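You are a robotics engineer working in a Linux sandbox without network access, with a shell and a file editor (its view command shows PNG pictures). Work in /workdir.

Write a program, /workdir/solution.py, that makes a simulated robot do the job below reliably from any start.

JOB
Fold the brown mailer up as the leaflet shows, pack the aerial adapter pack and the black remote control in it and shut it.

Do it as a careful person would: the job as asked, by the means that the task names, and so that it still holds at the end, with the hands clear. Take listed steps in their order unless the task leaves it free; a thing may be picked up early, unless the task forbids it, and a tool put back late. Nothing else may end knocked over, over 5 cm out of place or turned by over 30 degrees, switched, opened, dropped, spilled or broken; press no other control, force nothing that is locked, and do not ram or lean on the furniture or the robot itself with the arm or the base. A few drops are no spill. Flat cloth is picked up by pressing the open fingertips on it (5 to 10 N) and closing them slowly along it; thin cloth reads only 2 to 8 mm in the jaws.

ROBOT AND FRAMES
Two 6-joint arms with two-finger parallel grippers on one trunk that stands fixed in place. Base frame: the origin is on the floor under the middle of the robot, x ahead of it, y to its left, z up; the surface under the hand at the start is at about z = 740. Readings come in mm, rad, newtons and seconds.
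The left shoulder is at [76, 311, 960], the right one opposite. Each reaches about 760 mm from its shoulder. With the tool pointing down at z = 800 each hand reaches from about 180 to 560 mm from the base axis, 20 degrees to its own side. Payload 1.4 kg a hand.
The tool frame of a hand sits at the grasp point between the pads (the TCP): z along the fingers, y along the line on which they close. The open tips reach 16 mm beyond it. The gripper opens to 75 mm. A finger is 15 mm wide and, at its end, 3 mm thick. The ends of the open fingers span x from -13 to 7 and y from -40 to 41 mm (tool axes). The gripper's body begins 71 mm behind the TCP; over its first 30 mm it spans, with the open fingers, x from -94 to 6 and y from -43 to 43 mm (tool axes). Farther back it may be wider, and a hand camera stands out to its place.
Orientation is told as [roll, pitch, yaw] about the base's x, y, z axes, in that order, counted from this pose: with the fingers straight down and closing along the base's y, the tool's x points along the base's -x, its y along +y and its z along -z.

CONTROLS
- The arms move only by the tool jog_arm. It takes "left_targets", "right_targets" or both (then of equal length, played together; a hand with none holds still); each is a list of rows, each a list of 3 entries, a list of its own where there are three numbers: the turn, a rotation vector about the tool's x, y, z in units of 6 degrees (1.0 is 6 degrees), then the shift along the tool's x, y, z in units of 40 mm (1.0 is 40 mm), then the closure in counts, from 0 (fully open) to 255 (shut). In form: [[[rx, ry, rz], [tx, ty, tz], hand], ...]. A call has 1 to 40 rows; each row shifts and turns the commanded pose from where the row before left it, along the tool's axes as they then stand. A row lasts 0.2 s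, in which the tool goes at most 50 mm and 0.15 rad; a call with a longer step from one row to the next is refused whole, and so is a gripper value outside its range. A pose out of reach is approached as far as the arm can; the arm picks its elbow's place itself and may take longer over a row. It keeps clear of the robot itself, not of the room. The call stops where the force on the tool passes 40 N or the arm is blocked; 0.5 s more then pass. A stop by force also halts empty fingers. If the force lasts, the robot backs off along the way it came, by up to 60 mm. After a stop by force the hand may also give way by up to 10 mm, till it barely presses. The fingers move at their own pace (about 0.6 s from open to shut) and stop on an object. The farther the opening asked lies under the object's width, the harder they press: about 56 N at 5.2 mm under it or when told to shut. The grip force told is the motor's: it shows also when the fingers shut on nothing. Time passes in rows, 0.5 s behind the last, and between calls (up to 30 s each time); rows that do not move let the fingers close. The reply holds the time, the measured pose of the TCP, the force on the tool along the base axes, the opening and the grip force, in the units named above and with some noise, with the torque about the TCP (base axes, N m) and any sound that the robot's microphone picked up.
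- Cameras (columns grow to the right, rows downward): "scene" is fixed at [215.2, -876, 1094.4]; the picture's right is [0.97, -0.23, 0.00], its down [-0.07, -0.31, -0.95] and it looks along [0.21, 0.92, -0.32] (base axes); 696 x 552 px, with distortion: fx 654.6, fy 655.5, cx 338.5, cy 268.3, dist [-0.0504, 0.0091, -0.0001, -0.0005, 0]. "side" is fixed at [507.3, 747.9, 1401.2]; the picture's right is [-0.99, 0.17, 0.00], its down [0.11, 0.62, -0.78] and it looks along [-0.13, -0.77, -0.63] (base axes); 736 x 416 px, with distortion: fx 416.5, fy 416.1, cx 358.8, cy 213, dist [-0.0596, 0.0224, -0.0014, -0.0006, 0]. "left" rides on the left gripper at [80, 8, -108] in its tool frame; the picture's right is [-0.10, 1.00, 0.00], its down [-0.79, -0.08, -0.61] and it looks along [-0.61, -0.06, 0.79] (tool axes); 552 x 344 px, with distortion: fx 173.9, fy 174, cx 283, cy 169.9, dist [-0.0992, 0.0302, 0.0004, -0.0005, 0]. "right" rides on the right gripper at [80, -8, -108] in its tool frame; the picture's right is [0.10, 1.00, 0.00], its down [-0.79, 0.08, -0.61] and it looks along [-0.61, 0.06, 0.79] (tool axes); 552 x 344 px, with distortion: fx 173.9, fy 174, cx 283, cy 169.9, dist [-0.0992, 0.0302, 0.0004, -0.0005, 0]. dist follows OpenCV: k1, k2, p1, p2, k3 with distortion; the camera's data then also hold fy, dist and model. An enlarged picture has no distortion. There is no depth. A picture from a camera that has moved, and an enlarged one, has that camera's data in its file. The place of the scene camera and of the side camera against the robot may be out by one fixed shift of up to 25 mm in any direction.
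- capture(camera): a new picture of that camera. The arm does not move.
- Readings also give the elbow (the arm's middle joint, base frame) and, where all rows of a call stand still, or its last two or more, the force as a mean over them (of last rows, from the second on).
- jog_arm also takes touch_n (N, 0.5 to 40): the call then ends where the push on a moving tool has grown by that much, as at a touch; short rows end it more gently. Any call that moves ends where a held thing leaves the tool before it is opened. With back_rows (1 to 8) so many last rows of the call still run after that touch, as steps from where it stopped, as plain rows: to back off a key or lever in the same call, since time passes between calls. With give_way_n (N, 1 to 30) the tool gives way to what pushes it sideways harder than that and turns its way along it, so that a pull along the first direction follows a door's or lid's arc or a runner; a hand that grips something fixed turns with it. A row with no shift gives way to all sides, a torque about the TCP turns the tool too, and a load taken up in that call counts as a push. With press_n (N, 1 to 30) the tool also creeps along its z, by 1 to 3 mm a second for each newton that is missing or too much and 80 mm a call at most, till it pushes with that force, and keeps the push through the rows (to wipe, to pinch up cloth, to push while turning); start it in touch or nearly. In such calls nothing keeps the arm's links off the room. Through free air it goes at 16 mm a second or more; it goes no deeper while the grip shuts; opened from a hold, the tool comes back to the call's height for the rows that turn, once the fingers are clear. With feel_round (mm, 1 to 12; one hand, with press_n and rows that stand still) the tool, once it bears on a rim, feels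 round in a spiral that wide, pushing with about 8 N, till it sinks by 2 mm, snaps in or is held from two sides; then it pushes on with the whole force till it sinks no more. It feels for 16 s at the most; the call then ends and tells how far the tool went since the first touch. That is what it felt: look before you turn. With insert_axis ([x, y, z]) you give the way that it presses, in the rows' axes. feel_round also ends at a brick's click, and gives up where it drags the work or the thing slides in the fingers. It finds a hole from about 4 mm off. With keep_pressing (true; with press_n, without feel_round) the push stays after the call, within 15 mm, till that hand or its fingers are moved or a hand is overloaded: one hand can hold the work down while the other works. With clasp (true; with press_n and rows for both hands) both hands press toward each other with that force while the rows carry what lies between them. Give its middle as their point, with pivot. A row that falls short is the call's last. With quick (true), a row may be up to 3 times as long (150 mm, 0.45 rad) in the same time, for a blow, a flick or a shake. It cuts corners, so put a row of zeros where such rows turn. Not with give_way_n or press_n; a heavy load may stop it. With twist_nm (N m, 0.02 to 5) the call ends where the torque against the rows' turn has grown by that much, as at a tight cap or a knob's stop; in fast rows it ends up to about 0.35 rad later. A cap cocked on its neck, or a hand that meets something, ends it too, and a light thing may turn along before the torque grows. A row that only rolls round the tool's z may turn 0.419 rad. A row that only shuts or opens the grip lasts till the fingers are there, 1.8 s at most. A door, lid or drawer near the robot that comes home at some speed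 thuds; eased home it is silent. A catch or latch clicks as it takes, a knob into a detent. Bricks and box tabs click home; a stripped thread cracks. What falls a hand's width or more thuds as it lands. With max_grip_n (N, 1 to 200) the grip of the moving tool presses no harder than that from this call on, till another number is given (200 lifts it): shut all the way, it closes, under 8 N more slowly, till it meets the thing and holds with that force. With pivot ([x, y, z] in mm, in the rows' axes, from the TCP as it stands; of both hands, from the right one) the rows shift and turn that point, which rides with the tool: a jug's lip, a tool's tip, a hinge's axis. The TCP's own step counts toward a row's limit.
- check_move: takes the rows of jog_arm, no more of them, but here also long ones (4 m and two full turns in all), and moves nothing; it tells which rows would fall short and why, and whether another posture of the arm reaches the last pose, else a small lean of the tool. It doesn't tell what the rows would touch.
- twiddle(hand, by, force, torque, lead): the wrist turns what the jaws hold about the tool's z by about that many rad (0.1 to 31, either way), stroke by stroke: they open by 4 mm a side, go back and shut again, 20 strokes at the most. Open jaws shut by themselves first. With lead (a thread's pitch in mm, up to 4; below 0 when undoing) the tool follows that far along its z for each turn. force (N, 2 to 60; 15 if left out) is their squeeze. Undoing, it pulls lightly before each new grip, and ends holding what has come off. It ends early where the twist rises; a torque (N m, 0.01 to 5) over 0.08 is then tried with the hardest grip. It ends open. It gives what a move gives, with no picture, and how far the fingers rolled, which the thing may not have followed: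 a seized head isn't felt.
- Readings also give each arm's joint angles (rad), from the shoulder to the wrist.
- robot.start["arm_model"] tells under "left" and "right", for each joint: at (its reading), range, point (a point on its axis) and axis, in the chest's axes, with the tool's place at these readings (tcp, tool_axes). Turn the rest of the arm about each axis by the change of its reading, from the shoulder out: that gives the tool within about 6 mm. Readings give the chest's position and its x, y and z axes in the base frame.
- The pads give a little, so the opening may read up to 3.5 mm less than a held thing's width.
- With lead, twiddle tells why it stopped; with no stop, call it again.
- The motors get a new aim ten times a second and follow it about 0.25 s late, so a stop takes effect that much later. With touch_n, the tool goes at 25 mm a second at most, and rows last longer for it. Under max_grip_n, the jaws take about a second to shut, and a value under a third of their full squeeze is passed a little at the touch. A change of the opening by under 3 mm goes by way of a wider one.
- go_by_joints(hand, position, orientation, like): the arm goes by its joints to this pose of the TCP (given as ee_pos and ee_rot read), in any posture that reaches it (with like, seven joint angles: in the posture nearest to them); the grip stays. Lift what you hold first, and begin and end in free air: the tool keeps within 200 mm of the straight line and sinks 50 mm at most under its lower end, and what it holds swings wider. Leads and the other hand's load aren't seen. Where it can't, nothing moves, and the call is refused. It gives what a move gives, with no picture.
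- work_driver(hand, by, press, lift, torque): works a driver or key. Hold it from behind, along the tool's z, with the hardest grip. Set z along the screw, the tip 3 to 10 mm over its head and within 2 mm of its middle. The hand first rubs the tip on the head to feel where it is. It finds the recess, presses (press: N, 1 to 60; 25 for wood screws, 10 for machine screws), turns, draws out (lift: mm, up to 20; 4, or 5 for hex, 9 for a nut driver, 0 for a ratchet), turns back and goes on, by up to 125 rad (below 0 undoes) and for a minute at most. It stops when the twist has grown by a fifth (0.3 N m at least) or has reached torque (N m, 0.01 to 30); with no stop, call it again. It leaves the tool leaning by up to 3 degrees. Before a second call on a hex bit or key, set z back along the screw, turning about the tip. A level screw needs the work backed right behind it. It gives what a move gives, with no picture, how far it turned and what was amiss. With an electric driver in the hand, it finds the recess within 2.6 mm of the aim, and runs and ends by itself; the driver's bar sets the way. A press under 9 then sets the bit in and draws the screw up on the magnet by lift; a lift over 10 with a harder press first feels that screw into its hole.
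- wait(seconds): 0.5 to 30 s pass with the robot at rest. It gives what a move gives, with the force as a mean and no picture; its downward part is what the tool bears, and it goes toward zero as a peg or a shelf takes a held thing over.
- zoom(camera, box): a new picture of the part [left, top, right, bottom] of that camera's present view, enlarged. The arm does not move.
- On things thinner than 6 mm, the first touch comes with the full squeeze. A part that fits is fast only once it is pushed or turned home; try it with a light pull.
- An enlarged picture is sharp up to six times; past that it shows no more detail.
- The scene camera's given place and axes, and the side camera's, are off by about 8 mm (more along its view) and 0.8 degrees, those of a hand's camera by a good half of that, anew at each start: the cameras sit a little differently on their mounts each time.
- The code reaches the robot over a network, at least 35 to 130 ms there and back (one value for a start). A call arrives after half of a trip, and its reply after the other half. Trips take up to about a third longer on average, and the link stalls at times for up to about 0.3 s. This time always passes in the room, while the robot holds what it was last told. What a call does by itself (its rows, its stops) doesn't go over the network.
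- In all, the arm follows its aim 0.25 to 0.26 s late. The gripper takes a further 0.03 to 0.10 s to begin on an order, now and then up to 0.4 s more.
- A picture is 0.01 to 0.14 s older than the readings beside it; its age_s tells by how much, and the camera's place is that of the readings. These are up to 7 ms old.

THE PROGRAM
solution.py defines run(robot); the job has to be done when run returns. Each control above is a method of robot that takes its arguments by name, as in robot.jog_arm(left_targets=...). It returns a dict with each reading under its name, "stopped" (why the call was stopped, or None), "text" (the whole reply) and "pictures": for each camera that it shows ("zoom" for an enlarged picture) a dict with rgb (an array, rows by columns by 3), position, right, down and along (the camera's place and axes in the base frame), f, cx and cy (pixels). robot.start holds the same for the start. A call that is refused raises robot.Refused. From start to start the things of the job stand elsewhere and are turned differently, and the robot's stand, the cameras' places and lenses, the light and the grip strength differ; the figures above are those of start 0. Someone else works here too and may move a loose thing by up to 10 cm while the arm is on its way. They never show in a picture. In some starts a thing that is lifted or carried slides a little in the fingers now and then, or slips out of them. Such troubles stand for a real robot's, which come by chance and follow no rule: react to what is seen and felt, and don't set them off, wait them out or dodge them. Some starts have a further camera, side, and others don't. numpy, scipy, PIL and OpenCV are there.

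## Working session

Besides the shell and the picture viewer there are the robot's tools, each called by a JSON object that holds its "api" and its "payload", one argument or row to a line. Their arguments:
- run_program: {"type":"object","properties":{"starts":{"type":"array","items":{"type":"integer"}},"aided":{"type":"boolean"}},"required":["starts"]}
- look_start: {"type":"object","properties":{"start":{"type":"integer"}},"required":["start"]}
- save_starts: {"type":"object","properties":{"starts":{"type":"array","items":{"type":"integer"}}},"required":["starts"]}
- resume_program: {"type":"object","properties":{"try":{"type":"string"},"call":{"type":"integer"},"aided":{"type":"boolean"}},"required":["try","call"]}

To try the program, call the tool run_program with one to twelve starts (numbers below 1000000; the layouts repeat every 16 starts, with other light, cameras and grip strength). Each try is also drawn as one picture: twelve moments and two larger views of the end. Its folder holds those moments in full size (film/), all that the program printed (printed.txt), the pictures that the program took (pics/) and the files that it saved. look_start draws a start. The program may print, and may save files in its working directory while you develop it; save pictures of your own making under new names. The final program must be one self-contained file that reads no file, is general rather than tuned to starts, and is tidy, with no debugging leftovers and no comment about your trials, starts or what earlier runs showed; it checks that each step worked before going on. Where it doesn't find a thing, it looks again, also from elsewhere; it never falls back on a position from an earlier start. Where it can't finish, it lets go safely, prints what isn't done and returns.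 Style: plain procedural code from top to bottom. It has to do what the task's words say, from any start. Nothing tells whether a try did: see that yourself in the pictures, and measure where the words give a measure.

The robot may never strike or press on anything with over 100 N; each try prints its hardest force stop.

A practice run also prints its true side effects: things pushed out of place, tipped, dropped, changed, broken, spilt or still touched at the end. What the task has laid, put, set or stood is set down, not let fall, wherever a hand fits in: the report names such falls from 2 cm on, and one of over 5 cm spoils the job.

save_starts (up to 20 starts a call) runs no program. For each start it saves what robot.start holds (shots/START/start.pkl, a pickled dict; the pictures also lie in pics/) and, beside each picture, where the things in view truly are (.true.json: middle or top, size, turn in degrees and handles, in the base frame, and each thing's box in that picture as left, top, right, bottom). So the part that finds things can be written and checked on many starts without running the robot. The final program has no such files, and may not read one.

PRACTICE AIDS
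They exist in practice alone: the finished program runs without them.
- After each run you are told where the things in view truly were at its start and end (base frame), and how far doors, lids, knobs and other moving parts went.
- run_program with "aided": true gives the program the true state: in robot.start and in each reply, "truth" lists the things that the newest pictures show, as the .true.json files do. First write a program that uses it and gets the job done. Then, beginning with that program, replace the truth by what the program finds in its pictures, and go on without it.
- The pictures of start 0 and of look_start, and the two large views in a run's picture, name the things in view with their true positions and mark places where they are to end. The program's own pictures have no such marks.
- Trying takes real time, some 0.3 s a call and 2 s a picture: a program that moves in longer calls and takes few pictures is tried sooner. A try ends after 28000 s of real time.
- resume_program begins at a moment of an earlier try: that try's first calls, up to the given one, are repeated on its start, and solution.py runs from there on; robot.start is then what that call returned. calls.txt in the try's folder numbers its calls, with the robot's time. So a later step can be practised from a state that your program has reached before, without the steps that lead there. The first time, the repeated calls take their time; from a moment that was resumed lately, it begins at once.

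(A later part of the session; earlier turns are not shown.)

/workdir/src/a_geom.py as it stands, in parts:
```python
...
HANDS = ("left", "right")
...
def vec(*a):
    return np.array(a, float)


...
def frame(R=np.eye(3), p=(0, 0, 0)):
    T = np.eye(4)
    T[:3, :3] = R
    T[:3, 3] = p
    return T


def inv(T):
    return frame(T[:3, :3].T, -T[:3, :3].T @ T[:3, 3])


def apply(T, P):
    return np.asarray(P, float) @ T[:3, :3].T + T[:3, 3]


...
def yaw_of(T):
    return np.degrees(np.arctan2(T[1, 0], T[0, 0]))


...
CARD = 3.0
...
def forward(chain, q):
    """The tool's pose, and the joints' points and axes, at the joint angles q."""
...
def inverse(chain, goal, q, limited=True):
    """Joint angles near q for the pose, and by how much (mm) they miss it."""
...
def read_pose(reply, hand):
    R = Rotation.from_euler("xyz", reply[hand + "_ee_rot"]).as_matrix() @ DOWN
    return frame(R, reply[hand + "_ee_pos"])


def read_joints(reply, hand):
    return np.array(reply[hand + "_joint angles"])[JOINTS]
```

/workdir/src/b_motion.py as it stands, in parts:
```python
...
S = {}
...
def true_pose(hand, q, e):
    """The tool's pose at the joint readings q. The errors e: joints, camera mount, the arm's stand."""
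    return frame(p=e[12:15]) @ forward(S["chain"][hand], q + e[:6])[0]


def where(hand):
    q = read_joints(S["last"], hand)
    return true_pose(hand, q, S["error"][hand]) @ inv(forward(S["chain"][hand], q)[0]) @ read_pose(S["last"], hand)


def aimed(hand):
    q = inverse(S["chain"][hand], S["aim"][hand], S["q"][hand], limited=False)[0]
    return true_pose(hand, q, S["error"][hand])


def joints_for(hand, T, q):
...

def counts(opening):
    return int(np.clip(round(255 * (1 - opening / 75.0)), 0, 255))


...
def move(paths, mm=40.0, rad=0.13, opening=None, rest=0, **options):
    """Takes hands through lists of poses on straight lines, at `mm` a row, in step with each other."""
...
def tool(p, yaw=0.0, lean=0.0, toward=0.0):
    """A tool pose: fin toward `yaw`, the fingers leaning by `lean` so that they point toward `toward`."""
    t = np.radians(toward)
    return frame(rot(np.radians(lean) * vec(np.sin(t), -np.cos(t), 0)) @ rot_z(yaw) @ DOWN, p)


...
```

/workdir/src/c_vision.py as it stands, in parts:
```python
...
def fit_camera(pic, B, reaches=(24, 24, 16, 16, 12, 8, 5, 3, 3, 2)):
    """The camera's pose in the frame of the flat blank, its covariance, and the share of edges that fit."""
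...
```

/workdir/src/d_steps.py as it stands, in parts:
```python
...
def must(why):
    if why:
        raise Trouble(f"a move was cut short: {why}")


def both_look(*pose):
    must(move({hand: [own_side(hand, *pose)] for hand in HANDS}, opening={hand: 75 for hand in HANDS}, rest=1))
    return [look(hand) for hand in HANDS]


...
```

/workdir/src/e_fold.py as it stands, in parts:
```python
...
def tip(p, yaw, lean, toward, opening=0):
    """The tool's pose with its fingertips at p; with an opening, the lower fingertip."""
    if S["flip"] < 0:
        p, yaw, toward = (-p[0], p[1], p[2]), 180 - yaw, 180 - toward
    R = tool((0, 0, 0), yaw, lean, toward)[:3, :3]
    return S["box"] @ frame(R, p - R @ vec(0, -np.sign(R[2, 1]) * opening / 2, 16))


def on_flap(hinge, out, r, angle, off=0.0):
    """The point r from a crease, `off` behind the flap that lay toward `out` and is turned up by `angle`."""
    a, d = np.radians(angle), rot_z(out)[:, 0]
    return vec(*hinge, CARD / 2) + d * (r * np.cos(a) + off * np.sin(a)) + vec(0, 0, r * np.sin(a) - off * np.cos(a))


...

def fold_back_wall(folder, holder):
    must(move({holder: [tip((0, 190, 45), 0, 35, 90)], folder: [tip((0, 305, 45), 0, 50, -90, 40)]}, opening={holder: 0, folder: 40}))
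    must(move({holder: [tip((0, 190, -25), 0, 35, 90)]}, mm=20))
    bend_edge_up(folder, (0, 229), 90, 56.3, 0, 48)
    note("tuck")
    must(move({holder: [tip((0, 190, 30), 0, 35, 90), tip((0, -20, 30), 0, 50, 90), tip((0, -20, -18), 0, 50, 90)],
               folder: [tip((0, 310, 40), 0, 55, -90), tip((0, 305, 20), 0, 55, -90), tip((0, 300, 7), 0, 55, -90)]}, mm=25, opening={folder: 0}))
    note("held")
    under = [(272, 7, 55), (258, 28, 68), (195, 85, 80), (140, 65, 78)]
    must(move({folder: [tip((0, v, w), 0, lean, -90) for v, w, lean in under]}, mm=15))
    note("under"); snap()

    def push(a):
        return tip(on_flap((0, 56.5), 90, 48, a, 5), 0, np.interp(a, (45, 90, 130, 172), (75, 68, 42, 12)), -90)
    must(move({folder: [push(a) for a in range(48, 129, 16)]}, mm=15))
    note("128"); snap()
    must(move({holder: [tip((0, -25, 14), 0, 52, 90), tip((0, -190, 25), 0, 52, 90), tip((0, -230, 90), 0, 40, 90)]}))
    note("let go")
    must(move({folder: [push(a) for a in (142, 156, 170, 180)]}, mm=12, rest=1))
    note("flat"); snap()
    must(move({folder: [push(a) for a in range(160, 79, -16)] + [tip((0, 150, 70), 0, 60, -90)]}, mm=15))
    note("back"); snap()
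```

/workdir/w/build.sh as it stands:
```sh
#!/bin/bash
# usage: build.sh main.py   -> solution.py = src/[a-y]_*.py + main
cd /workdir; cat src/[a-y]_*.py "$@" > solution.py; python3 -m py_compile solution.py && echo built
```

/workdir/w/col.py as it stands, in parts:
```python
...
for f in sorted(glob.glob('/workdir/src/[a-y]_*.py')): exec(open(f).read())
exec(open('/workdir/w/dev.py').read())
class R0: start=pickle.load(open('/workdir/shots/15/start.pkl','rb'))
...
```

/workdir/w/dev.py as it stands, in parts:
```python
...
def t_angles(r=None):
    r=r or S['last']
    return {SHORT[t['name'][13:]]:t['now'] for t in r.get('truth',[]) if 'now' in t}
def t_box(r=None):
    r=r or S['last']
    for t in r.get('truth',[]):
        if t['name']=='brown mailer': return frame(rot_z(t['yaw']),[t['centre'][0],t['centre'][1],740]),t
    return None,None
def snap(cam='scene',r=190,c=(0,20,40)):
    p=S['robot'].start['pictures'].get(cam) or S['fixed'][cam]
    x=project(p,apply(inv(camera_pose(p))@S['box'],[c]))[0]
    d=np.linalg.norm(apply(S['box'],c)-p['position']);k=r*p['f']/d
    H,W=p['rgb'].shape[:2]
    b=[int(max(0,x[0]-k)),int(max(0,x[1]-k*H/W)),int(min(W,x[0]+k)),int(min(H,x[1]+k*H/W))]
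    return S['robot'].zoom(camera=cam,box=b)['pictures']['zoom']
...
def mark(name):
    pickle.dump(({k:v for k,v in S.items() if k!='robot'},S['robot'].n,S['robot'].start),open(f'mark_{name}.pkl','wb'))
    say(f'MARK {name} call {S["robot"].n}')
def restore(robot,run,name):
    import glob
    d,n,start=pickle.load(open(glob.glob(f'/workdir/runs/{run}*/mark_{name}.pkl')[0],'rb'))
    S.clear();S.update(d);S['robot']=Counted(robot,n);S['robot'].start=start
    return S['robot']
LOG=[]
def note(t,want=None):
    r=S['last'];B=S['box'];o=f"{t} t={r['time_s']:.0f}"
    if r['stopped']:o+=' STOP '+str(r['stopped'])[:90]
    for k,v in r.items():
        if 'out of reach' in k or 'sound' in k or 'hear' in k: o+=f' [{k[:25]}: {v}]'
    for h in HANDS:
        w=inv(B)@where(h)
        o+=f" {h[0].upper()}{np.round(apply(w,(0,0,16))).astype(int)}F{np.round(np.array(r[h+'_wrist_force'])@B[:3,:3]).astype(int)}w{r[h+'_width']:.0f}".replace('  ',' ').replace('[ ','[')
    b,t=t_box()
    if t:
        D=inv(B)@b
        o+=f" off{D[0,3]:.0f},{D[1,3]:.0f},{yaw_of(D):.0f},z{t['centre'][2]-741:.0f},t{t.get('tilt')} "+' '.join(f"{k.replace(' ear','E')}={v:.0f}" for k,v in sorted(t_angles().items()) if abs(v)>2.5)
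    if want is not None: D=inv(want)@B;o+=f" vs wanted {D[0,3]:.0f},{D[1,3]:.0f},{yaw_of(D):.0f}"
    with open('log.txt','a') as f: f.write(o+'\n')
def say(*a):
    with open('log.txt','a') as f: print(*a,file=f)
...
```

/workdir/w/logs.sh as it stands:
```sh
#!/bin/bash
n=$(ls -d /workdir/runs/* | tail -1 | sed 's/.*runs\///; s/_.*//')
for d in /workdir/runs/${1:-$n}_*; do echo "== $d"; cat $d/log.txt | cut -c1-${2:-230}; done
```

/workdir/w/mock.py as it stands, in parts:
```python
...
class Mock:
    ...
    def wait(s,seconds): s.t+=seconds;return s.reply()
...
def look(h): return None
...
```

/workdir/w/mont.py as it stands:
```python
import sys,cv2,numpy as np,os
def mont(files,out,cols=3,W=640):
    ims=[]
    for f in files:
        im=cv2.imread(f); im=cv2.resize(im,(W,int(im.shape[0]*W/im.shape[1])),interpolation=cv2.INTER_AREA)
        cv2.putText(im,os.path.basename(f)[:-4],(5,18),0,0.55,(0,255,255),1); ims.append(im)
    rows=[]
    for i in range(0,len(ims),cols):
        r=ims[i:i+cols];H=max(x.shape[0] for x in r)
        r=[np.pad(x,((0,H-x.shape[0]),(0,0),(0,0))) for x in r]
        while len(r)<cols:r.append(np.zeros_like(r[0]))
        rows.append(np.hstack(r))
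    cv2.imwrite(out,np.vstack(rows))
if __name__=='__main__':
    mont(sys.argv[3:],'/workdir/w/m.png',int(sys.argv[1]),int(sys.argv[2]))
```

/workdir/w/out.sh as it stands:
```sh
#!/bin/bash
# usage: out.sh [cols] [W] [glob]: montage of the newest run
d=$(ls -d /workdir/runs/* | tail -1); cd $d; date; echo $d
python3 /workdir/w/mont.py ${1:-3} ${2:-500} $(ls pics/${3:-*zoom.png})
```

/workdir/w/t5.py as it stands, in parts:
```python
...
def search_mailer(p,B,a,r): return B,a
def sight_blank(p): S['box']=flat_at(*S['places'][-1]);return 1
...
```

```bash
cd /workdir && w/logs.sh; w/out.sh 3 520
```

```text
== /workdir/runs/020_start15
sv t=109 L[-36 180 50]F[0 0 0]w75 R[3 -9 52]F[-2 -1 0]w74 off1,0,1,z1,t0 
MARK sv call 21
8 15 F [ 0.4 -0.   5.1] [1.2 4.  4.1] z 4.0 finger [  5.9 -24.   -0.1] blank [  1.8 -14.9] None
8 15 F [ 0.7 -1.5  7.8] [-0.9 -2.8  4.1] z 4.0 finger [ 0.3 40.6  0.6] blank [-0.7 25.3] None
16 15 F [-1.8 -2.9  6. ] [1.4 3.4 3.9] z 5.0 finger [  2.6 -28.5  -0. ] blank [  0.8 -20.2] None
16 15 F [ 0.4 -0.2 -0.2] [ 0.4 -3.7  5.4] z 8.0 finger [-1.4 39.  -2.2] blank [-3.9 20.6] None
28 15 F [-1.9 -3.4  7. ] [4.3 6.3 5.1] z 7.0 finger [  0.8 -27.1   0.3] blank [ -0.8 -17.4] None
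28 15 F [-1.2 -2.4  7.3] [-3.2 -4.7  5.7] z 7.0 finger [-4.5 38.9  0.7] blank [-6.7 30.3] None
16 30 F [-0.8 -3.2 11.2] [-1.5  3.3  9.4] z 4.0 finger [  3.8 -11.9  -0.1] blank [ 0.9 -4.9] None
16 30 F [ 0.5 -4.8 12.1] [-0.4 -8.  12.4] z 4.0 finger [-2.8 33.7  0.6] blank [-3.8 25.7] None
placed t=150 L[-50 181 146]F[1 0 0]w75 R[-12 -89 143]F[-1 0 0]w75 off0,1,-0,z1,t0 
MARK placed call 50
edge up t=159 L[1 236 57]F[1 1 0]w40 R[8 203  6]F[-1 -3 7]w0 off4,11,-0,z1,t0 
tuck t=160 L[2 267 73]F[-2 -2 0]w40 R[8 203  6]F[-1 -3 6]w0 off4,11,-0,z1,t0 
held t=164 L[4 298 10]F[-1 -1 2]w0 R[7 -10  3]F[0 -1 6]w0 off4,8,-0,z0,t0 
under t=167 L[2 136 64]F[1 0 -1]w0 R[6 -9 3]F[-1 0 7]w0 off3,8,-0,z0,t0 
Traceback (most recent call last):
  File "solution.py", line 902, in run
    try: main(robot)
         ~~~~^^^^^^^
  File "solution.py", line 925, in main
    fold_back_wall(*HANDS);mark('back')
    ~~~~~~~~~~~~~~^^^^^^^^
  File "solution.py", line 834, in fold_back_wall
    note("under"); snap()
                   ~~~~^^
  File "solution.py", line 862, in snap
    p=S['robot'].start['pictures'].get(cam) or S['fixed'][cam]
                                               ~^^^^^^^^^
KeyError: 'fixed'

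fail t=167 L[2 136 64]F[1 0 -1]w0 R[6 -9 3]F[-1 0 7]w0 off3,8,-0,z0,t0 
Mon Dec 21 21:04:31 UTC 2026
/workdir/runs/020_start15
```

```bash
cd /workdir && cat > w/t8.py <<'E'
exec(open('/workdir/w/col.py').read())
np.set_printoptions(precision=2)
D=[]
for d in sys.argv[1:]:
    for aims,r in pickle.load(open(d+'/moves.pkl','rb')):
        if r['stopped']: continue
        for h,a in aims.items():
            ch=S['chain'][h];q=read_joints(r,h);T,P,A=forward(ch,q)
            qa=inverse(ch,T@inv(read_pose(r,h))@a[-1],q,False)[0]
            J=np.vstack([np.cross(A,T[:3,3]-P).T/1000,A.T])
            tau=J.T@np.r_[r[h+'_wrist_force'],r[h+'_wrist_torque']]
            D.append(np.r_[q-qa,tau])
D=np.array(D);im=np.full((400,1800,3),255,'u1')
for j in range(6):
    x,y=D[:,j],D[:,6+j];m=np.abs(x)>0.008
    k=(x[m]@y[m])/(x[m]@x[m]+1e-12)
    A=np.c_[x[m],np.sign(x[m])];c=np.linalg.lstsq(A,y[m],rcond=None)[0]
    print(j+1,m.sum(),'k',round(k,1),c,'max dq',np.abs(x).max().round(3),'res',np.std(y[m]-k*x[m]).round(3))
    for a,b in zip(x,y): cv2.circle(im,(int(150+300*j+140*a/np.abs(x).max()),int(200-190*b/np.abs(y).max())),2,(0,0,0),-1)
cv2.imwrite('w/m.png',im)
E
python3 w/t8.py runs/019_start15 runs/020_start15
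```

```text
1 28 k 50.6 [100.    -0.83] max dq 0.028 res 0.506
2 53 k 60.4 [79.74 -0.8 ] max dq 0.072 res 0.833
3 51 k 34.4 [38.79 -0.11] max dq 0.047 res 0.744
4 47 k 14.0 [17.01 -0.19] max dq 0.132 res 0.446
5 38 k 11.0 [12.13 -0.07] max dq 0.125 res 0.192
6 27 k 9.4 [13.8  -0.08] max dq 0.03 res 0.086
```

View /workdir/w/m.png

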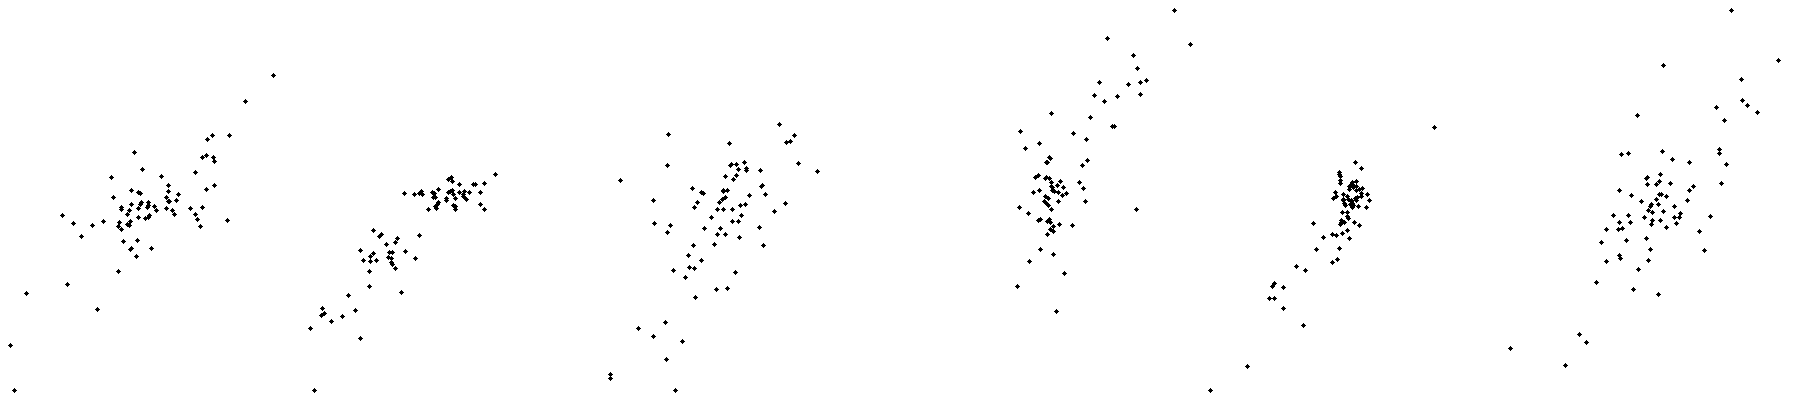

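```bash
cd /workdir && cat >> w/t8.py <<'E'
R=[]
for d in sys.argv[1:]:
    for aims,r in pickle.load(open(d+'/moves.pkl','rb')):
        if r['stopped']: continue
        for h,a in aims.items():
            ch=S['chain'][h];q=read_joints(r,h);T,P,A=forward(ch,q)
            qa=inverse(ch,T@inv(read_pose(r,h))@a[-1],q,False)[0]
            F=np.array(r[h+'_wrist_force'])
            if np.linalg.norm(F)<4: continue
            tipp=apply(T,(0,0,16));J=np.cross(A,tipp-P).T/1000
            R.append((q-qa,J,F,np.array(r[h+'_wrist_torque'])))
def res(x):
    K=np.exp(x[:6]);o=[]
    for dq,J,F,M in R:
        # best force given dq, with the reading as a prior
        A=np.vstack([(J.T/K[:,None])/0.007,np.eye(3)/1.0]);b=np.r_[dq/0.007,F/1.0]
        f=np.linalg.lstsq(A,b,rcond=None)[0];o.append(A@f-b)
    return np.concatenate(o)
x=least_squares(res,np.log([80,80,60,14,11,11.]),loss='soft_l1').x;print(len(R),np.exp(x),np.sqrt((res(x).reshape(-1,9)**2).mean(0)))
K=np.exp(x)
for dq,J,F,M in R[::3]: print(F,M,J@dq*1000,J@(J.T@F/K)*1000)
E
python3 w/t8.py runs/019_start15 runs/020_start15 | tail -16
```

```text
4 47 k 14.0 [17.01 -0.19] max dq 0.132 res 0.446
5 38 k 11.0 [12.13 -0.07] max dq 0.125 res 0.192
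6 27 k 9.4 [13.8  -0.08] max dq 0.03 res 0.086
35 [100.82  63.99  47.59  14.18  13.61  12.63] [0.57 1.09 1.35 0.93 0.64 0.71 1.87 1.11 0.77]
[1.7 0.7 4.1] [-0.01  0.02  0.  ] [ 4.76  1.98 11.49] [21.42 11.38 18.53]
[-3.  -1.8  5.6] [-0.03  0.02 -0.02] [ 5.12  1.1  17.42] [-12.36  -0.22  11.26]
[-0.5 -7.5 17.8] [-0.14  0.26  0.13] [ 11.32 -10.57  34.78] [32.15  2.53 57.98]
[-1.4 -1.7  5.4] [-0.1   0.04  0.02] [ 7.52  2.75 22.98] [ 6.09  5.82 17.23]
[-3.  -2.8  6.2] [ 0.14 -0.01  0.  ] [ 1.55  1.16 18.95] [-14.04 -10.46  15.19]
[0.1 4.7 8.3] [-0.24  0.03 -0.04] [ 9.84 35.97 37.65] [25.95 41.43 44.31]
[ 0.4 -1.6  7.8] [-0.13 -0.07 -0.03] [ 4.25  1.56 19.  ] [11.96  6.33 24.81]
[2.  3.1 3.9] [ 0.08 -0.04 -0.01] [11.59 21.54 21.93] [22.4  21.33 21.84]
[-2.5 -3.   7. ] [-0.05 -0.07  0.01] [ 0.66  0.3  21.95] [-12.63  -3.15  23.75]
[-4.  -4.   5.7] [-0.03 -0.01  0.03] [-2.59 -9.58 22.55] [-21.15 -10.01  17.34]
[-0.9  3.5  9.4] [ 0.02 -0.02 -0.03] [10.86 35.61 37.93] [10.67 30.37 41.71]
[-1.9 -2.8  5.3] [-0.01  0.03 -0.04] [ 8.37 11.09 31.3 ] [ 1.04  8.03 23.93]
```

```bash
cd /workdir && python3 - <<'E'
p='src/b_motion.py';s=open(p).read()
s=s.replace('''def counts(opening):''','''STIFFNESS = vec(90, 75, 60, 14, 12, 12) * 1000


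def pressing(hand, T, force):
    """The pose to ask of the soft arm so that it stands at T with its fingertips exerting this force (N)."""
    q = joints_for(hand, T, S["q"][hand])[0]
    P, points, axes = forward(S["chain"][hand], q)
    torque = np.cross(axes, apply(P, (0, 0, 16)) - points) @ np.asarray(force, float)
    return true_pose(hand, q + torque / STIFFNESS, S["error"][hand])


def counts(opening):''')
open(p,'w').write(s)
p='src/e_fold.py';s=open(p).read()
s=s.replace('''def on_flap(''','''def pinned(hand, u, v, yaw, lean, toward, force=9):
    """The poses by which a shut hand comes down on the card and holds it."""
    T = tip((u, v, CARD + 2), yaw, lean, toward)
    return [frame(p=(0, 0, 25)) @ T, T, pressing(hand, T, (0, 0, -force))]


def on_flap(''')
s=s.replace("must(move({holder: [tip((0, 190, -25), 0, 35, 90)]}, mm=20))","must(move({holder: pinned(holder, 0, 190, 0, 35, 90)}, mm=20));note('pin')")
s=s.replace("tip((0, -20, 30), 0, 50, 90), tip((0, -20, -18), 0, 50, 90)],","*pinned(holder, 0, -15, 0, 48, 90, 6)],")
open(p,'w').write(s)
p='w/dev.py';s=open(p).read()
s=s.replace("S['robot'].start['pictures'].get(cam) or S['fixed'][cam]","S['robot'].start['pictures'].get(cam) or pickle.load(open('/workdir/shots/%d/start.pkl'%(int(os.getcwd().split('start')[-1])%16 if 'start' in os.getcwd() else 15),'rb'))['pictures'][cam]")
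s=s.replace("S['robot'].start=start\n","S['robot'].start=start\n    S['last']=robot.start if 'left_ee_pos' in robot.start else S['robot'].wait(seconds=0.5)\n    if resync:\n        for h in HANDS: S['aim'][h]=read_pose(S['last'],h);S['q'][h]=read_joints(S['last'],h)\n").replace("def restore(robot,run,name):","def restore(robot,run,name,resync=False):")
s=s.replace("with open('log.txt','a') as f: f.write(o+'\\n')","say(o)")
open(p,'w').write(s)
E
cat > w/e8.py <<'E'
def main(robot):
    robot=restore(robot,'020','sv',True)
    move({'left':[tool((330,400,900))],'right':[tool((380,-100,830))]});look('right')
    B0=S['box']
    def true_tip():
        p=look('right');B=t_box()[0];C,cov,sh=fit_camera(p,B,(10,8,5,3,3,2));X=inv(p['pose'])@where('right')
        return apply(C@X,(0,0,16)),apply(inv(B)@where('right'),(0,0,16)),sh
    for yaw,lean,toward,N in [(-20,16,160,8),(0,0,0,8),(0,20,90,14)]:
      for d in (-1,1):
        b0=t_box()[0];c=apply(inv(B0)@b0,(0,45,0))
        P=lambda du,w:tip((c[0],c[1]+du,w),yaw,lean,toward)
        move({'right':[P(0,25),P(0,4),pressing('right',P(0,4),(0,0,-N))]},mm=25,opening={'right':0})
        f0=np.array(S['last']['right_wrist_force'])@S['box'][:3,:3];a=true_tip();b1=t_box()[0]
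        move({'right':[pressing('right',P(x*d,4),(0,0.6*N*d,-N)) for x in (0,25,50)]},mm=10)
        f1=np.array(S['last']['right_wrist_force'])@S['box'][:3,:3];b=true_tip()
        say(lean,N,d,'F',f0,f1,'seen-read',a[0]-a[1],b[0]-b[1],'slip',b[0]-a[0],round(a[2],1),round(b[2],1),'blank',(b1[:2,3]-b0[:2,3]),(t_box()[0][:2,3]-b1[:2,3])@S['box'][:2,:2],S['last']['stopped'])
        move({'right':[P(50*d,25)]})
    pics=both_look(350,140,900,0);B=search_mailer(pics,S['box'],{},{})[0]
    S["places"].append(vec(*B[:2, 3], yaw_of(B)));sight_blank(pics);note('placed');mark('placed')
    fold_back_wall(*HANDS);mark('back')
E
w/build.sh w/dev.py w/e8.py
```

```text
built
```

{"api": "resume_program", "payload": {
  "try": "018_start15",
  "call": 52,
  "aided": true
}}

```text
start 15: the program ran to its end; ended at 154 s after 49 calls; force stops 0; side effects: none; picture: runs/021_start15/film.png
truly, at the start (base frame, mm): brown mailer middle [297.0, -20.0, 741.0], turned -88.0 degrees; aerial adapter pack middle [283.0, -416.0, 750.0], turned 65.0 degrees; brown mailer inside top [301.0, -20.0, 743.0], turned -88.0 degrees; black remote control middle [354.0, 287.0, 749.0], turned -84.0 degrees; brown mailer right inner wall middle [306.0, -214.0, 741.0], turned to 0.0 degrees (shut 90.0, open 0.0); brown mailer right wall top middle [304.0, -179.0, 741.0], turned to 0.0 degrees (shut 90.0, open 0.0); brown mailer right outer wall middle [303.0, -145.0, 741.0], turned to -0.0 degrees (shut 90.0, open 0.0); brown mailer left outer wall middle [292.0, 105.0, 741.0], turned to -0.0 degrees (shut 90.0, open 0.0); brown mailer left wall top middle [290.0, 140.0, 741.0], turned to 0.0 degrees (shut 90.0, open 0.0); brown mailer right back ear middle [389.0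, -131.0, 741.0], turned to 0.0 degrees (shut 90.0, open 0.0); brown mailer left back ear middle [379.0, 99.0, 741.0], turned to 0.0 degrees (shut 90.0, open 0.0); brown mailer left inner wall middle [289.0, 174.0, 741.0], turned to 0.0 degrees (shut 90.0, open 0.0); brown mailer right front ear middle [216.0, -138.0, 741.0], turned to -0.0 degrees (shut 90.0, open 0.0); brown mailer left front ear middle [206.0, 91.0, 741.0], turned to -0.0 degrees (shut 90.0, open 0.0); brown mailer back wall middle [385.0, -16.0, 741.0], turned to -0.0 degrees (shut 90.0, open 0.0); brown mailer left lid wing middle [467.0, 93.0, 741.0], turned to 0.0 degrees (shut 90.0, open 0.0)
truly, at the end (base frame, mm): brown mailer middle [377.0, -82.0, 741.0], turned -7.0 degrees; aerial adapter pack middle [283.0, -416.0, 750.0], turned 65.0 degrees; brown mailer inside top [378.0, -78.0, 743.0], turned -7.0 degrees; black remote control middle [354.0, 287.0, 749.0], turned -84.0 degrees; brown mailer lid middle [399.0, 91.0, 742.0], turned to 0.1 degrees (shut 90.0, open 0.0); brown mailer back wall middle [388.0, 6.0, 741.0], turned to -0.0 degrees (shut 90.0, open 0.0); brown mailer tuck flap middle [410.0, 173.0, 742.0], turned to -0.0 degrees (shut 90.0, open 0.0); brown mailer right lid wing middle [504.0, 78.0, 742.0], turned to 0.2 degrees (shut 90.0, open 0.0); brown mailer left lid wing middle [295.0, 105.0, 742.0], turned to 0.2 degrees (shut 90.0, open 0.0); brown mailer right back ear middle [502.0, -10.0, 742.0], turned to 0.3 degrees (shut 90.0, open 0.0); brown mailer left back ear middle [274.0, 18.0, 742.0], turned to 0.3 degrees (shut 90.0, open 0.0); brown mailer front wall middle [366.0, -169.0, 742.0], turned to 0.1 degrees (shut 90.0, open 0.0); brown mailer right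 front ear middle [480.0, -182.0, 742.0], turned to 0.1 degrees (shut 90.0, open 0.0); brown mailer left front ear middle [252.0, -153.0, 742.0], turned to 0.1 degrees (shut 90.0, open 0.0); brown mailer right outer wall middle [501.0, -98.0, 742.0], turned to 0.0 degrees (shut 90.0, open 0.0); brown mailer left outer wall middle [253.0, -66.0, 742.0], turned to 0.1 degrees (shut 90.0, open 0.0)
truly, parts that move: brown mailer right inner wall turns from 90 (shut) to 0 (open) degrees: 0 at the start, 0 to 0 on the way, 0 at the end; brown mailer right wall top turns from 90 (shut) to 0 (open) degrees: 0 at the start, 0 to 0 on the way, -0 at the end; brown mailer right outer wall turns from 90 (shut) to 0 (open) degrees: -0 at the start, -0 to 0.2 on the way, 0 at the end; brown mailer left outer wall turns from 90 (shut) to 0 (open) degrees: -0 at the start, -0 to 0.8 on the way, 0.1 at the end; brown mailer left wall top turns from 90 (shut) to 0 (open) degrees: 0 at the start, 0 to 0 on the way, 0 at the end; brown mailer right back ear turns from 90 (shut) to 0 (open) degrees: 0 at the start, 0 to 0.3 on the way, 0.3 at the end; brown mailer left back ear turns from 90 (shut) to 0 (open) degrees: 0 at the start, 0 to 0.3 on the way, 0.3 at the end; brown mailer left inner wall turns from 90 (shut) to 0 (open) degrees: 0 at the start, 0 to 0 on the way, -0 at the end
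```

```bash
cd /workdir && w/logs.sh; w/out.sh 3 520
```

```text
== /workdir/runs/021_start15
16 8 -1 F [-0.6  0.6  8. ] [0.1 2.5 6.5] seen-read [-1.   0.7 -0.4] [-0.3  2.3  0.1] slip [  4.1 -14.9   0.6] 1.0 1.0 blank [0. 0.] [  0.6 -30.4] None
16 8 1 F [3.7 1.2 9.4] [-1.8 -4.1  6.1] seen-read [ 0.3 -0.3 -0.3] [ 1.4 -3.8 -1.5] slip [ 2.9 18.8  0.1] 1.0 1.0 blank [0. 0.] [-4.8 30.6] None
0 8 -1 F [-2.8 -1.9  6.8] [0.7 3.9 6.2] seen-read [ 0.3 -0.7 -0.1] [0.  3.3 0. ] slip [  4.6 -19.    0.2] 1.0 1.0 blank [0. 0.] [  1.9 -26.1] None
0 8 1 F [0.8 0.5 7.2] [-1.2 -4.4  6.4] seen-read [ 0.9 -0.8 -0.5] [ 1.  -3.5 -1.4] slip [ 1.8 20.9 -0.4] 1.0 0.9 blank [0. 0.] [-2.4 29.1] None
20 14 -1 F [ 0.6 -0.6 13.9] [-1.1  5.4 13.2] seen-read [-0.8  1.7  1.3] [0.7 5.2 2.1] slip [  2.6 -11.7  -0.2] 1.0 1.0 blank [0. 0.] [  5.3 -33.6] None
20 14 1 F [ 1.6 -1.7 16.7] [ 0.8 -3.9  9.8] seen-read [ 0.7 -0.   1.2] [ 1.8 -2.9 -0.2] slip [1.2 7.1 0.2] 1.0 1.0 blank [0. 0.] [-3.6 46.1] None
placed t=124 L[-56 209 143]F[1 0 1]w75 R[-20 -65 145]F[-1 0 0]w75 off1,-0,1,z0,t0 
MARK placed call 56
pin t=129 L[1 291 62]F[-1 0 0]w40 R[1 188  3]F[0 -3 12]w0 off1,-0,1,z1,t0 
edge up t=134 L[0 239 59]F[1 1 -1]w40 R[1 188  4]F[0 0 10]w0 off1,-0,1,z1,t0 
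tuck t=135 L[2 270 73]F[-2 -1 0]w40 R[1 188  4]F[0 -2 8]w0 off1,-0,1,z1,t0 
held t=138 L[3 300  9]F[-1 -1 0]w0 R[3 -18  3]F[0 -1 6]w0 off-0,-3,1,z0,t0 
under t=142 L[1 139 64]F[1 1 0]w0 R[2 -18  3]F[0 0 4]w0 off-1,-6,1,z0,t0 
128 t=145 L[2 31 41]F[2 0 -1]w0 R[3 -18  3]F[0 1 5]w0 off-1,-6,1,z0,t0 
let go t=147 L[2 31 41]F[0 0 0]w0 R[ 0 -226  91]F[-2 2 0]w0 off-1,-6,1,z0,t0 
flat t=149 L[3 9 10]F[-2 0 1]w0 R[ 0 -225  91]F[-1 1 0]w0 off-1,-6,1,z0,t0 
back t=154 L[1 148 68]F[-2 -1 0]w0 R[ 0 -225  91]F[-1 0 0]w0 off-1,-6,1,z0,t0 
MARK back call 70
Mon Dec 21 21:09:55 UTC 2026
/workdir/runs/021_start15
```

```bash
cd /workdir
cat > w/e9.py <<'E'
def main(robot):
    robot=restore(robot,'020','sv',True);S['flip']=1
    L,R=HANDS
    move({R:[tip((0,100,60),0,35,90)],L:[tip((0,305,60),0,50,-90,40)]},opening={R:0,L:40})
    move({R:pinned(R,0,190,0,35,90)},mm=20)
    def lg(t):
        w=inv(S['box'])@where(L);a=inv(S['box'])@aimed(L);pt=(0,-np.sign(w[2,1])*20,16)
        say(t,'at',apply(w,pt)[1:],'aim',apply(a,pt)[1:],'F',(np.array(S['last']['left_wrist_force'])@S['box'][:3,:3])[1:],{k:v for k,v in t_angles().items() if abs(v)>.6},(inv(S['box'])@t_box()[0])[1,3].round())
    def P(r,a,down,push,lean,u=0):
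        T=tip(on_flap((u,229),90,r,a)+(0,0,1),0,lean,-90,40);c,s=np.cos(np.radians(a)),np.sin(np.radians(a))
        return pressing(L,T,S['box'][:3,:3]@vec(0,-push*c,-down-push*s))
    look(L)
    for lean,down,push in ((50,3,6),):
        move({L:[tip((0,297,15),0,lean,-90,40),P(66,0,down,0,lean)]},mm=9);lg('down')
        move({L:[P(56,0,down,2,lean)]},mm=9);lg('at');snap('scene',50,(0,280,10))
        move({L:[P(56,0,down,push,lean)]},mm=9);lg('push');snap('scene',50,(0,280,10))
        for a in (0,5,10,20,35,50):
            move({L:[P(56,a,0,push,lean)]},mm=6);lg(a)
            if a in (5,20): snap('scene',50,(0,280,10))
        move({L:[P(80,45,0,0,lean)]},mm=15);lg('off')
E
sed -i 's/def snap(cam=.scene.,r=190,c=(0,20,40)):/def snap(cam="scene",r=190,c=(0,20,40)):/' w/dev.py; w/build.sh w/dev.py w/e9.py
```

```text
built
```

{"api": "resume_program", "payload": {
  "try": "018_start15",
  "call": 52,
  "aided": true
}}

```text
start 15: the program ran to its end; ended at 102 s after 17 calls; force stops 0; side effects: kit box lid is still touched; picture: runs/022_start15/film.png
truly, at the start (base frame, mm): brown mailer middle [297.0, -20.0, 741.0], turned -88.0 degrees; aerial adapter pack middle [283.0, -416.0, 750.0], turned 65.0 degrees; brown mailer inside top [301.0, -20.0, 743.0], turned -88.0 degrees; black remote control middle [354.0, 287.0, 749.0], turned -84.0 degrees; brown mailer right inner wall middle [306.0, -214.0, 741.0], turned to 0.0 degrees (shut 90.0, open 0.0); brown mailer right wall top middle [304.0, -179.0, 741.0], turned to 0.0 degrees (shut 90.0, open 0.0); brown mailer right outer wall middle [303.0, -145.0, 741.0], turned to -0.0 degrees (shut 90.0, open 0.0); brown mailer left outer wall middle [292.0, 105.0, 741.0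], turned to -0.0 degrees (shut 90.0, open 0.0); brown mailer left wall top middle [290.0, 140.0, 741.0], turned to 0.0 degrees (shut 90.0, open 0.0); brown mailer right back ear middle [389.0, -131.0, 741.0], turned to 0.0 degrees (shut 90.0, open 0.0); brown mailer left back ear middle [379.0, 99.0, 741.0], turned to 0.0 degrees (shut 90.0, open 0.0); brown mailer left inner wall middle [289.0, 174.0, 741.0], turned to 0.0 degrees (shut 90.0, open 0.0); brown mailer right front ear middle [216.0, -138.0, 741.0], turned to -0.0 degrees (shut 90.0, open 0.0); brown mailer left front ear middle [206.0, 91.0, 741.0], turned to -0.0 degrees (shut 90.0, open 0.0); brown mailer back wall middle [385.0, -16.0, 741.0], turned to -0.0 degrees (shut 90.0, open 0.0); brown mailer left lid wing middle [467.0, 93.0, 741.0], turned to 0.0 degrees (shut 90.0, open 0.0)
truly, at the end (base frame, mm): brown mailer middle [384.0, -88.0, 741.0], turned -10.0 degrees; aerial adapter pack middle [283.0, -416.0, 750.0], turned 65.0 degrees; brown mailer inside top [384.0, -84.0, 743.0], turned -10.0 degrees; black remote control middle [354.0, 287.0, 749.0], turned -84.0 degrees; brown mailer lid middle [415.0, 83.0, 741.0], turned to 0.0 degrees (shut 90.0, open 0.0); brown mailer tuck flap middle [430.0, 165.0, 741.0], turned to 0.0 degrees (shut 90.0, open 0.0); brown mailer back wall middle [399.0, -1.0, 741.0], turned to -0.0 degrees (shut 90.0, open 0.0); brown mailer right lid wing middle [519.0, 65.0, 742.0], turned to 0.1 degrees (shut 90.0, open 0.0); brown mailer left lid wing middle [312.0, 103.0, 742.0], turned to 0.2 degrees (shut 90.0, open 0.0); brown mailer right back ear middle [512.0, -24.0, 742.0], turned to 0.1 degrees (shut 90.0, open 0.0); brown mailer left back ear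 middle [286.0, 18.0, 742.0], turned to 0.1 degrees (shut 90.0, open 0.0); brown mailer right outer wall middle [506.0, -111.0, 742.0], turned to 0.0 degrees (shut 90.0, open 0.0); brown mailer left outer wall middle [261.0, -66.0, 742.0], turned to 0.0 degrees (shut 90.0, open 0.0); brown mailer right wall top middle [541.0, -117.0, 742.0], turned to 0.0 degrees (shut 90.0, open 0.0); brown mailer left wall top middle [226.0, -59.0, 742.0], turned to 0.0 degrees (shut 90.0, open 0.0); brown mailer right inner wall middle [574.0, -123.0, 742.0], turned to 0.0 degrees (shut 90.0, open 0.0)
truly, parts that move: brown mailer right inner wall turns from 90 (shut) to 0 (open) degrees: 0 at the start, 0 to 0 on the way, 0 at the end; brown mailer right wall top turns from 90 (shut) to 0 (open) degrees: 0 at the start, 0 to 0 on the way, 0 at the end; brown mailer right outer wall turns from 90 (shut) to 0 (open) degrees: -0 at the start, -0 to -0 on the way, 0 at the end; brown mailer left outer wall turns from 90 (shut) to 0 (open) degrees: -0 at the start, -0 to -0 on the way, 0 at the end; brown mailer left wall top turns from 90 (shut) to 0 (open) degrees: 0 at the start, 0 to 0 on the way, 0 at the end; brown mailer right back ear turns from 90 (shut) to 0 (open) degrees: 0 at the start, 0 to 0.1 on the way, 0.1 at the end; brown mailer left back ear turns from 90 (shut) to 0 (open) degrees: 0 at the start, 0 to 0.1 on the way, 0.1 at the end; brown mailer left inner wall turns from 90 (shut) to 0 (open) degrees: 0 at the start, 0 to 0 on the way, -0 at the end
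```

```bash
cd /workdir && w/logs.sh; w/out.sh 4 400
```

```text
== /workdir/runs/022_start15
down at [298.2   3.2] aim [299.2  -8.4] F [0.6 4.8] {} 0.0
at at [293.5   4. ] aim [282.5  -6.2] F [3.2 1.4] {} 0.0
push at [280.8   5. ] aim [269.3  -1.5] F [5.2 3.2] {} 0.0
0 at [272.6  10.6] aim [265.3   9.7] F [0.9 1.4] {} 0.0
5 at [266.6  11.6] aim [265.9  12.6] F [ 0.3 -0.9] {} 0.0
10 at [265.6  13.5] aim [266.2  15.4] F [ 0.3 -0.4] {} 0.0
20 at [265.6  20.4] aim [266.   20.8] F [-0.8  1. ] {} 0.0
35 at [262.6  27.7] aim [263.7  27.7] F [ 1.2 -0.3] {} 0.0
50 at [257.9  32.4] aim [259.2  32.9] F [-0.5 -1.1] {} 0.0
off at [281.9  57.1] aim [285.6  59.1] F [-1.5 -0.2] {} 0.0
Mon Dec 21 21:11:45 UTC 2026
/workdir/runs/022_start15
```

```bash
cd /workdir && python3 - <<'E'
p='w/e9.py';s=open(p).read()
s=s.replace("0,50,-90,40)]},opening={R:0,L:40}","0,25,-90,24)]},opening={R:0,L:24}").replace("*20,16","*12,16").replace("lean,-90,40","lean,-90,24").replace("((50,3,6),)","((25,3,6),)").replace("+(0,0,1)","")
s=s.replace(";snap('scene',50,(0,280,10))","").replace("            if a in (5,20): snap('scene',50,(0,280,10))\n","").replace("lg('push')","lg('push');look(L)")
s+="""    fold_back_wall(L,R)
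"""
open(p,'w').write(s)
p='src/e_fold.py';s=open(p).read()
s=s.replace("def fold_back_wall(folder, holder):\n","def raise_tuck(folder, holder):\n").replace('''    note("tuck")\n''','''    note("tuck")\n\n\ndef fold_back_wall(folder, holder):\n''')
open(p,'w').write(s)
E
w/build.sh w/dev.py w/e9.py
```

```text
built
```

{"api": "resume_program", "payload": {
  "try": "018_start15",
  "call": 52,
  "aided": true
}}

```text
start 15: the program ran to its end; ended at 121 s after 24 calls; force stops 0; side effects: none; picture: runs/023_start15/film.png
truly, at the start (base frame, mm): brown mailer middle [297.0, -20.0, 741.0], turned -88.0 degrees; aerial adapter pack middle [283.0, -416.0, 750.0], turned 65.0 degrees; brown mailer inside top [301.0, -20.0, 743.0], turned -88.0 degrees; black remote control middle [354.0, 287.0, 749.0], turned -84.0 degrees; brown mailer right inner wall middle [306.0, -214.0, 741.0], turned to 0.0 degrees (shut 90.0, open 0.0); brown mailer right wall top middle [304.0, -179.0, 741.0], turned to 0.0 degrees (shut 90.0, open 0.0); brown mailer right outer wall middle [303.0, -145.0, 741.0], turned to -0.0 degrees (shut 90.0, open 0.0); brown mailer left outer wall middle [292.0, 105.0, 741.0], turned to -0.0 degrees (shut 90.0, open 0.0); brown mailer left wall top middle [290.0, 140.0, 741.0], turned to 0.0 degrees (shut 90.0, open 0.0); brown mailer right back ear middle [389.0, -131.0, 741.0], turned to 0.0 degrees (shut 90.0, open 0.0); brown mailer left back ear middle [379.0, 99.0, 741.0], turned to 0.0 degrees (shut 90.0, open 0.0); brown mailer left inner wall middle [289.0, 174.0, 741.0], turned to 0.0 degrees (shut 90.0, open 0.0); brown mailer right front ear middle [216.0, -138.0, 741.0], turned to -0.0 degrees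 (shut 90.0, open 0.0); brown mailer left front ear middle [206.0, 91.0, 741.0], turned to -0.0 degrees (shut 90.0, open 0.0); brown mailer back wall middle [385.0, -16.0, 741.0], turned to -0.0 degrees (shut 90.0, open 0.0); brown mailer left lid wing middle [467.0, 93.0, 741.0], turned to 0.0 degrees (shut 90.0, open 0.0)
truly, at the end (base frame, mm): brown mailer middle [382.0, -93.0, 742.0], turned -10.0 degrees; aerial adapter pack middle [283.0, -416.0, 750.0], turned 65.0 degrees; brown mailer inside top [382.0, -90.0, 743.0], turned -10.0 degrees; black remote control middle [354.0, 287.0, 749.0], turned -84.0 degrees; brown mailer lid middle [413.0, 78.0, 742.0], turned to 0.1 degrees (shut 90.0, open 0.0); brown mailer back wall middle [397.0, -7.0, 741.0], turned to -0.0 degrees (shut 90.0, open 0.0); brown mailer tuck flap middle [428.0, 159.0, 742.0], turned to -0.2 degrees (shut 90.0, open 0.0); brown mailer left lid wing middle [310.0, 97.0, 742.0], turned to 0.2 degrees (shut 90.0, open 0.0); brown mailer right lid wing middle [517.0, 59.0, 742.0], turned to 0.1 degrees (shut 90.0, open 0.0); brown mailer left back ear middle [284.0, 12.0, 742.0], turned to 0.1 degrees (shut 90.0, open 0.0); brown mailer right back ear middle [510.0, -29.0, 742.0], turned to 0.1 degrees (shut 90.0, open 0.0); brown mailer front wall middle [366.0, -180.0, 742.0], turned to 0.3 degrees (shut 90.0, open 0.0); brown mailer right front ear middle [479.0, -199.0, 742.0], turned to 0.1 degrees (shut 90.0, open 0.0); brown mailer left front ear middle [253.0, -158.0, 742.0], turned to 0.1 degrees (shut 90.0, open 0.0); brown mailer left outer wall middle [259.0, -71.0, 742.0], turned to 0.0 degrees (shut 90.0, open 0.0); brown mailer right outer wall middle [504.0, -116.0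, 742.0], turned to 0.0 degrees (shut 90.0, open 0.0)
truly, parts that move: brown mailer right inner wall turns from 90 (shut) to 0 (open) degrees: 0 at the start, 0 to 0 on the way, 0 at the end; brown mailer right wall top turns from 90 (shut) to 0 (open) degrees: 0 at the start, 0 to 0 on the way, 0 at the end; brown mailer right outer wall turns from 90 (shut) to 0 (open) degrees: -0 at the start, -0 to -0 on the way, 0 at the end; brown mailer left outer wall turns from 90 (shut) to 0 (open) degrees: -0 at the start, -0 to 0.2 on the way, 0 at the end; brown mailer left wall top turns from 90 (shut) to 0 (open) degrees: 0 at the start, 0 to 0 on the way, 0 at the end; brown mailer right back ear turns from 90 (shut) to 0 (open) degrees: 0 at the start, 0 to 0.1 on the way, 0.1 at the end; brown mailer left back ear turns from 90 (shut) to 0 (open) degrees: 0 at the start, 0 to 0.1 on the way, 0.1 at the end; brown mailer left inner wall turns from 90 (shut) to 0 (open) degrees: 0 at the start, 0 to 0 on the way, -0 at the end
```

```bash
cd /workdir && w/logs.sh; w/out.sh 4 400
```

```text
== /workdir/runs/023_start15
down at [297.2   1.5] aim [297.9  -6.7] F [0.1 4.6] {} 0.0
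at at [285.7   1.8] aim [279.6  -5. ] F [0.4 3.1] {} 0.0
push at [281.    2.5] aim [263.1  -1.2] F [4.6 1.4] {} 0.0
0 at [280.8   3.3] aim [260.1   7.3] F [3.7 0.1] {} 0.0
5 at [280.9   4.5] aim [260.5  10.7] F [ 4.2 -0.6] {'tuck': 0.8} 0.0
10 at [263.3  10.6] aim [260.7  14. ] F [ 0.7 -0.5] {} 0.0
20 at [260.7  17.8] aim [260.3  20.3] F [0.7 0. ] {} 0.0
35 at [256.8  26.7] aim [258.1  28.5] F [ 0.9 -1.3] {} 0.0
50 at [253.5  33.3] aim [254.1  34.9] F [ 1.5 -1.2] {} 0.0
off at [281.5  56.6] aim [285.6  58.1] F [-0.8 -1.2] {} 0.0
held t=106 L[4 299 10]F[-3 -1 2]w0 R[2 -18  3]F[0 0 6]w0 off-0,-2,1,z0,t0 
under t=109 L[3 138 64]F[2 1 -1]w0 R[2 -18  3]F[-2 1 4]w0 off0,-5,1,z0,t0 
128 t=112 L[-1 31 39]F[-2 0 0]w0 R[2 -18  3]F[-1 2 5]w0 off0,-5,1,z0,t0 
let go t=114 L[0 31 40]F[0 -1 -1]w0 R[ 3 -228  92]F[-3 2 0]w0 off0,-5,1,z0,t0 
flat t=116 L[5 8 9]F[0 1 0]w0 R[ 2 -228  93]F[-1 0 0]w0 off0,-5,1,z0,t0 
back t=121 L[0 148 68]F[-3 0 0]w0 R[ 2 -228  93]F[0 1 0]w0 off0,-5,1,z1,t0 
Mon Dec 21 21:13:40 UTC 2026
/workdir/runs/023_start15
```

```bash
cd /workdir && cat > w/e9.py <<'E'
def main(robot):
    robot=restore(robot,'020','sv',True);S['flip']=1
    L,R=HANDS;OP=[50]
    move({R:[tip((0,100,60),0,45,90)],L:[tip((0,305,60),0,25,-90,24)]},opening={R:0,L:24})
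    look(L);move({R:pinned(R,0,150,0,45,90,14)},mm=20)
    def lg(t):
        w=inv(S['box'])@where(L);a=inv(S['box'])@aimed(L);pt=(0,-np.sign(w[2,1])*OP[0]/2,16)
        say(t,'at',apply(w,pt)[1:],'aim',apply(a,pt)[1:],'F',(np.array(S['last']['left_wrist_force'])@S['box'][:3,:3])[1:],{k:v for k,v in t_angles().items() if abs(v)>.6},(inv(S['box'])@t_box()[0])[1,3].round())
    def P(r,a,down,push,lean,u=0):
        T=tip(on_flap((u,229),90,r,a)-(0,0,1),0,lean,-90,OP[0]);c,s=np.cos(np.radians(a)),np.sin(np.radians(a))
        return pressing(L,T,S['box'][:3,:3]@vec(0,-push*c,-down-push*s))
    for lean,op,push,A in ((22,24,6,12),(22,24,12,12),(12,40,6,12),(12,40,12,12),(8,50,9,12),(35,24,9,12),(12,40,10,50)):
        OP[0]=op
        move({L:[tip((0,299,15),0,lean,-90,op)]},opening={L:op})
        Ps=[P(68,0,0,0,lean),P(66,0,4,0,lean),P(60,0,4,2,lean),P(56,0,4,push/2,lean),P(56,0,4,push,lean),P(56,0,4,push,lean)]+[P(56,a,0,push,lean) for a in range(12,A+1,12)]
        move({L:Ps},mm=30);lg((lean,push,A))
        move({L:[P(80,A,0,0,lean)]},mm=25)
    lg('end')
E
w/build.sh w/dev.py w/e9.py
```

```text
built
```

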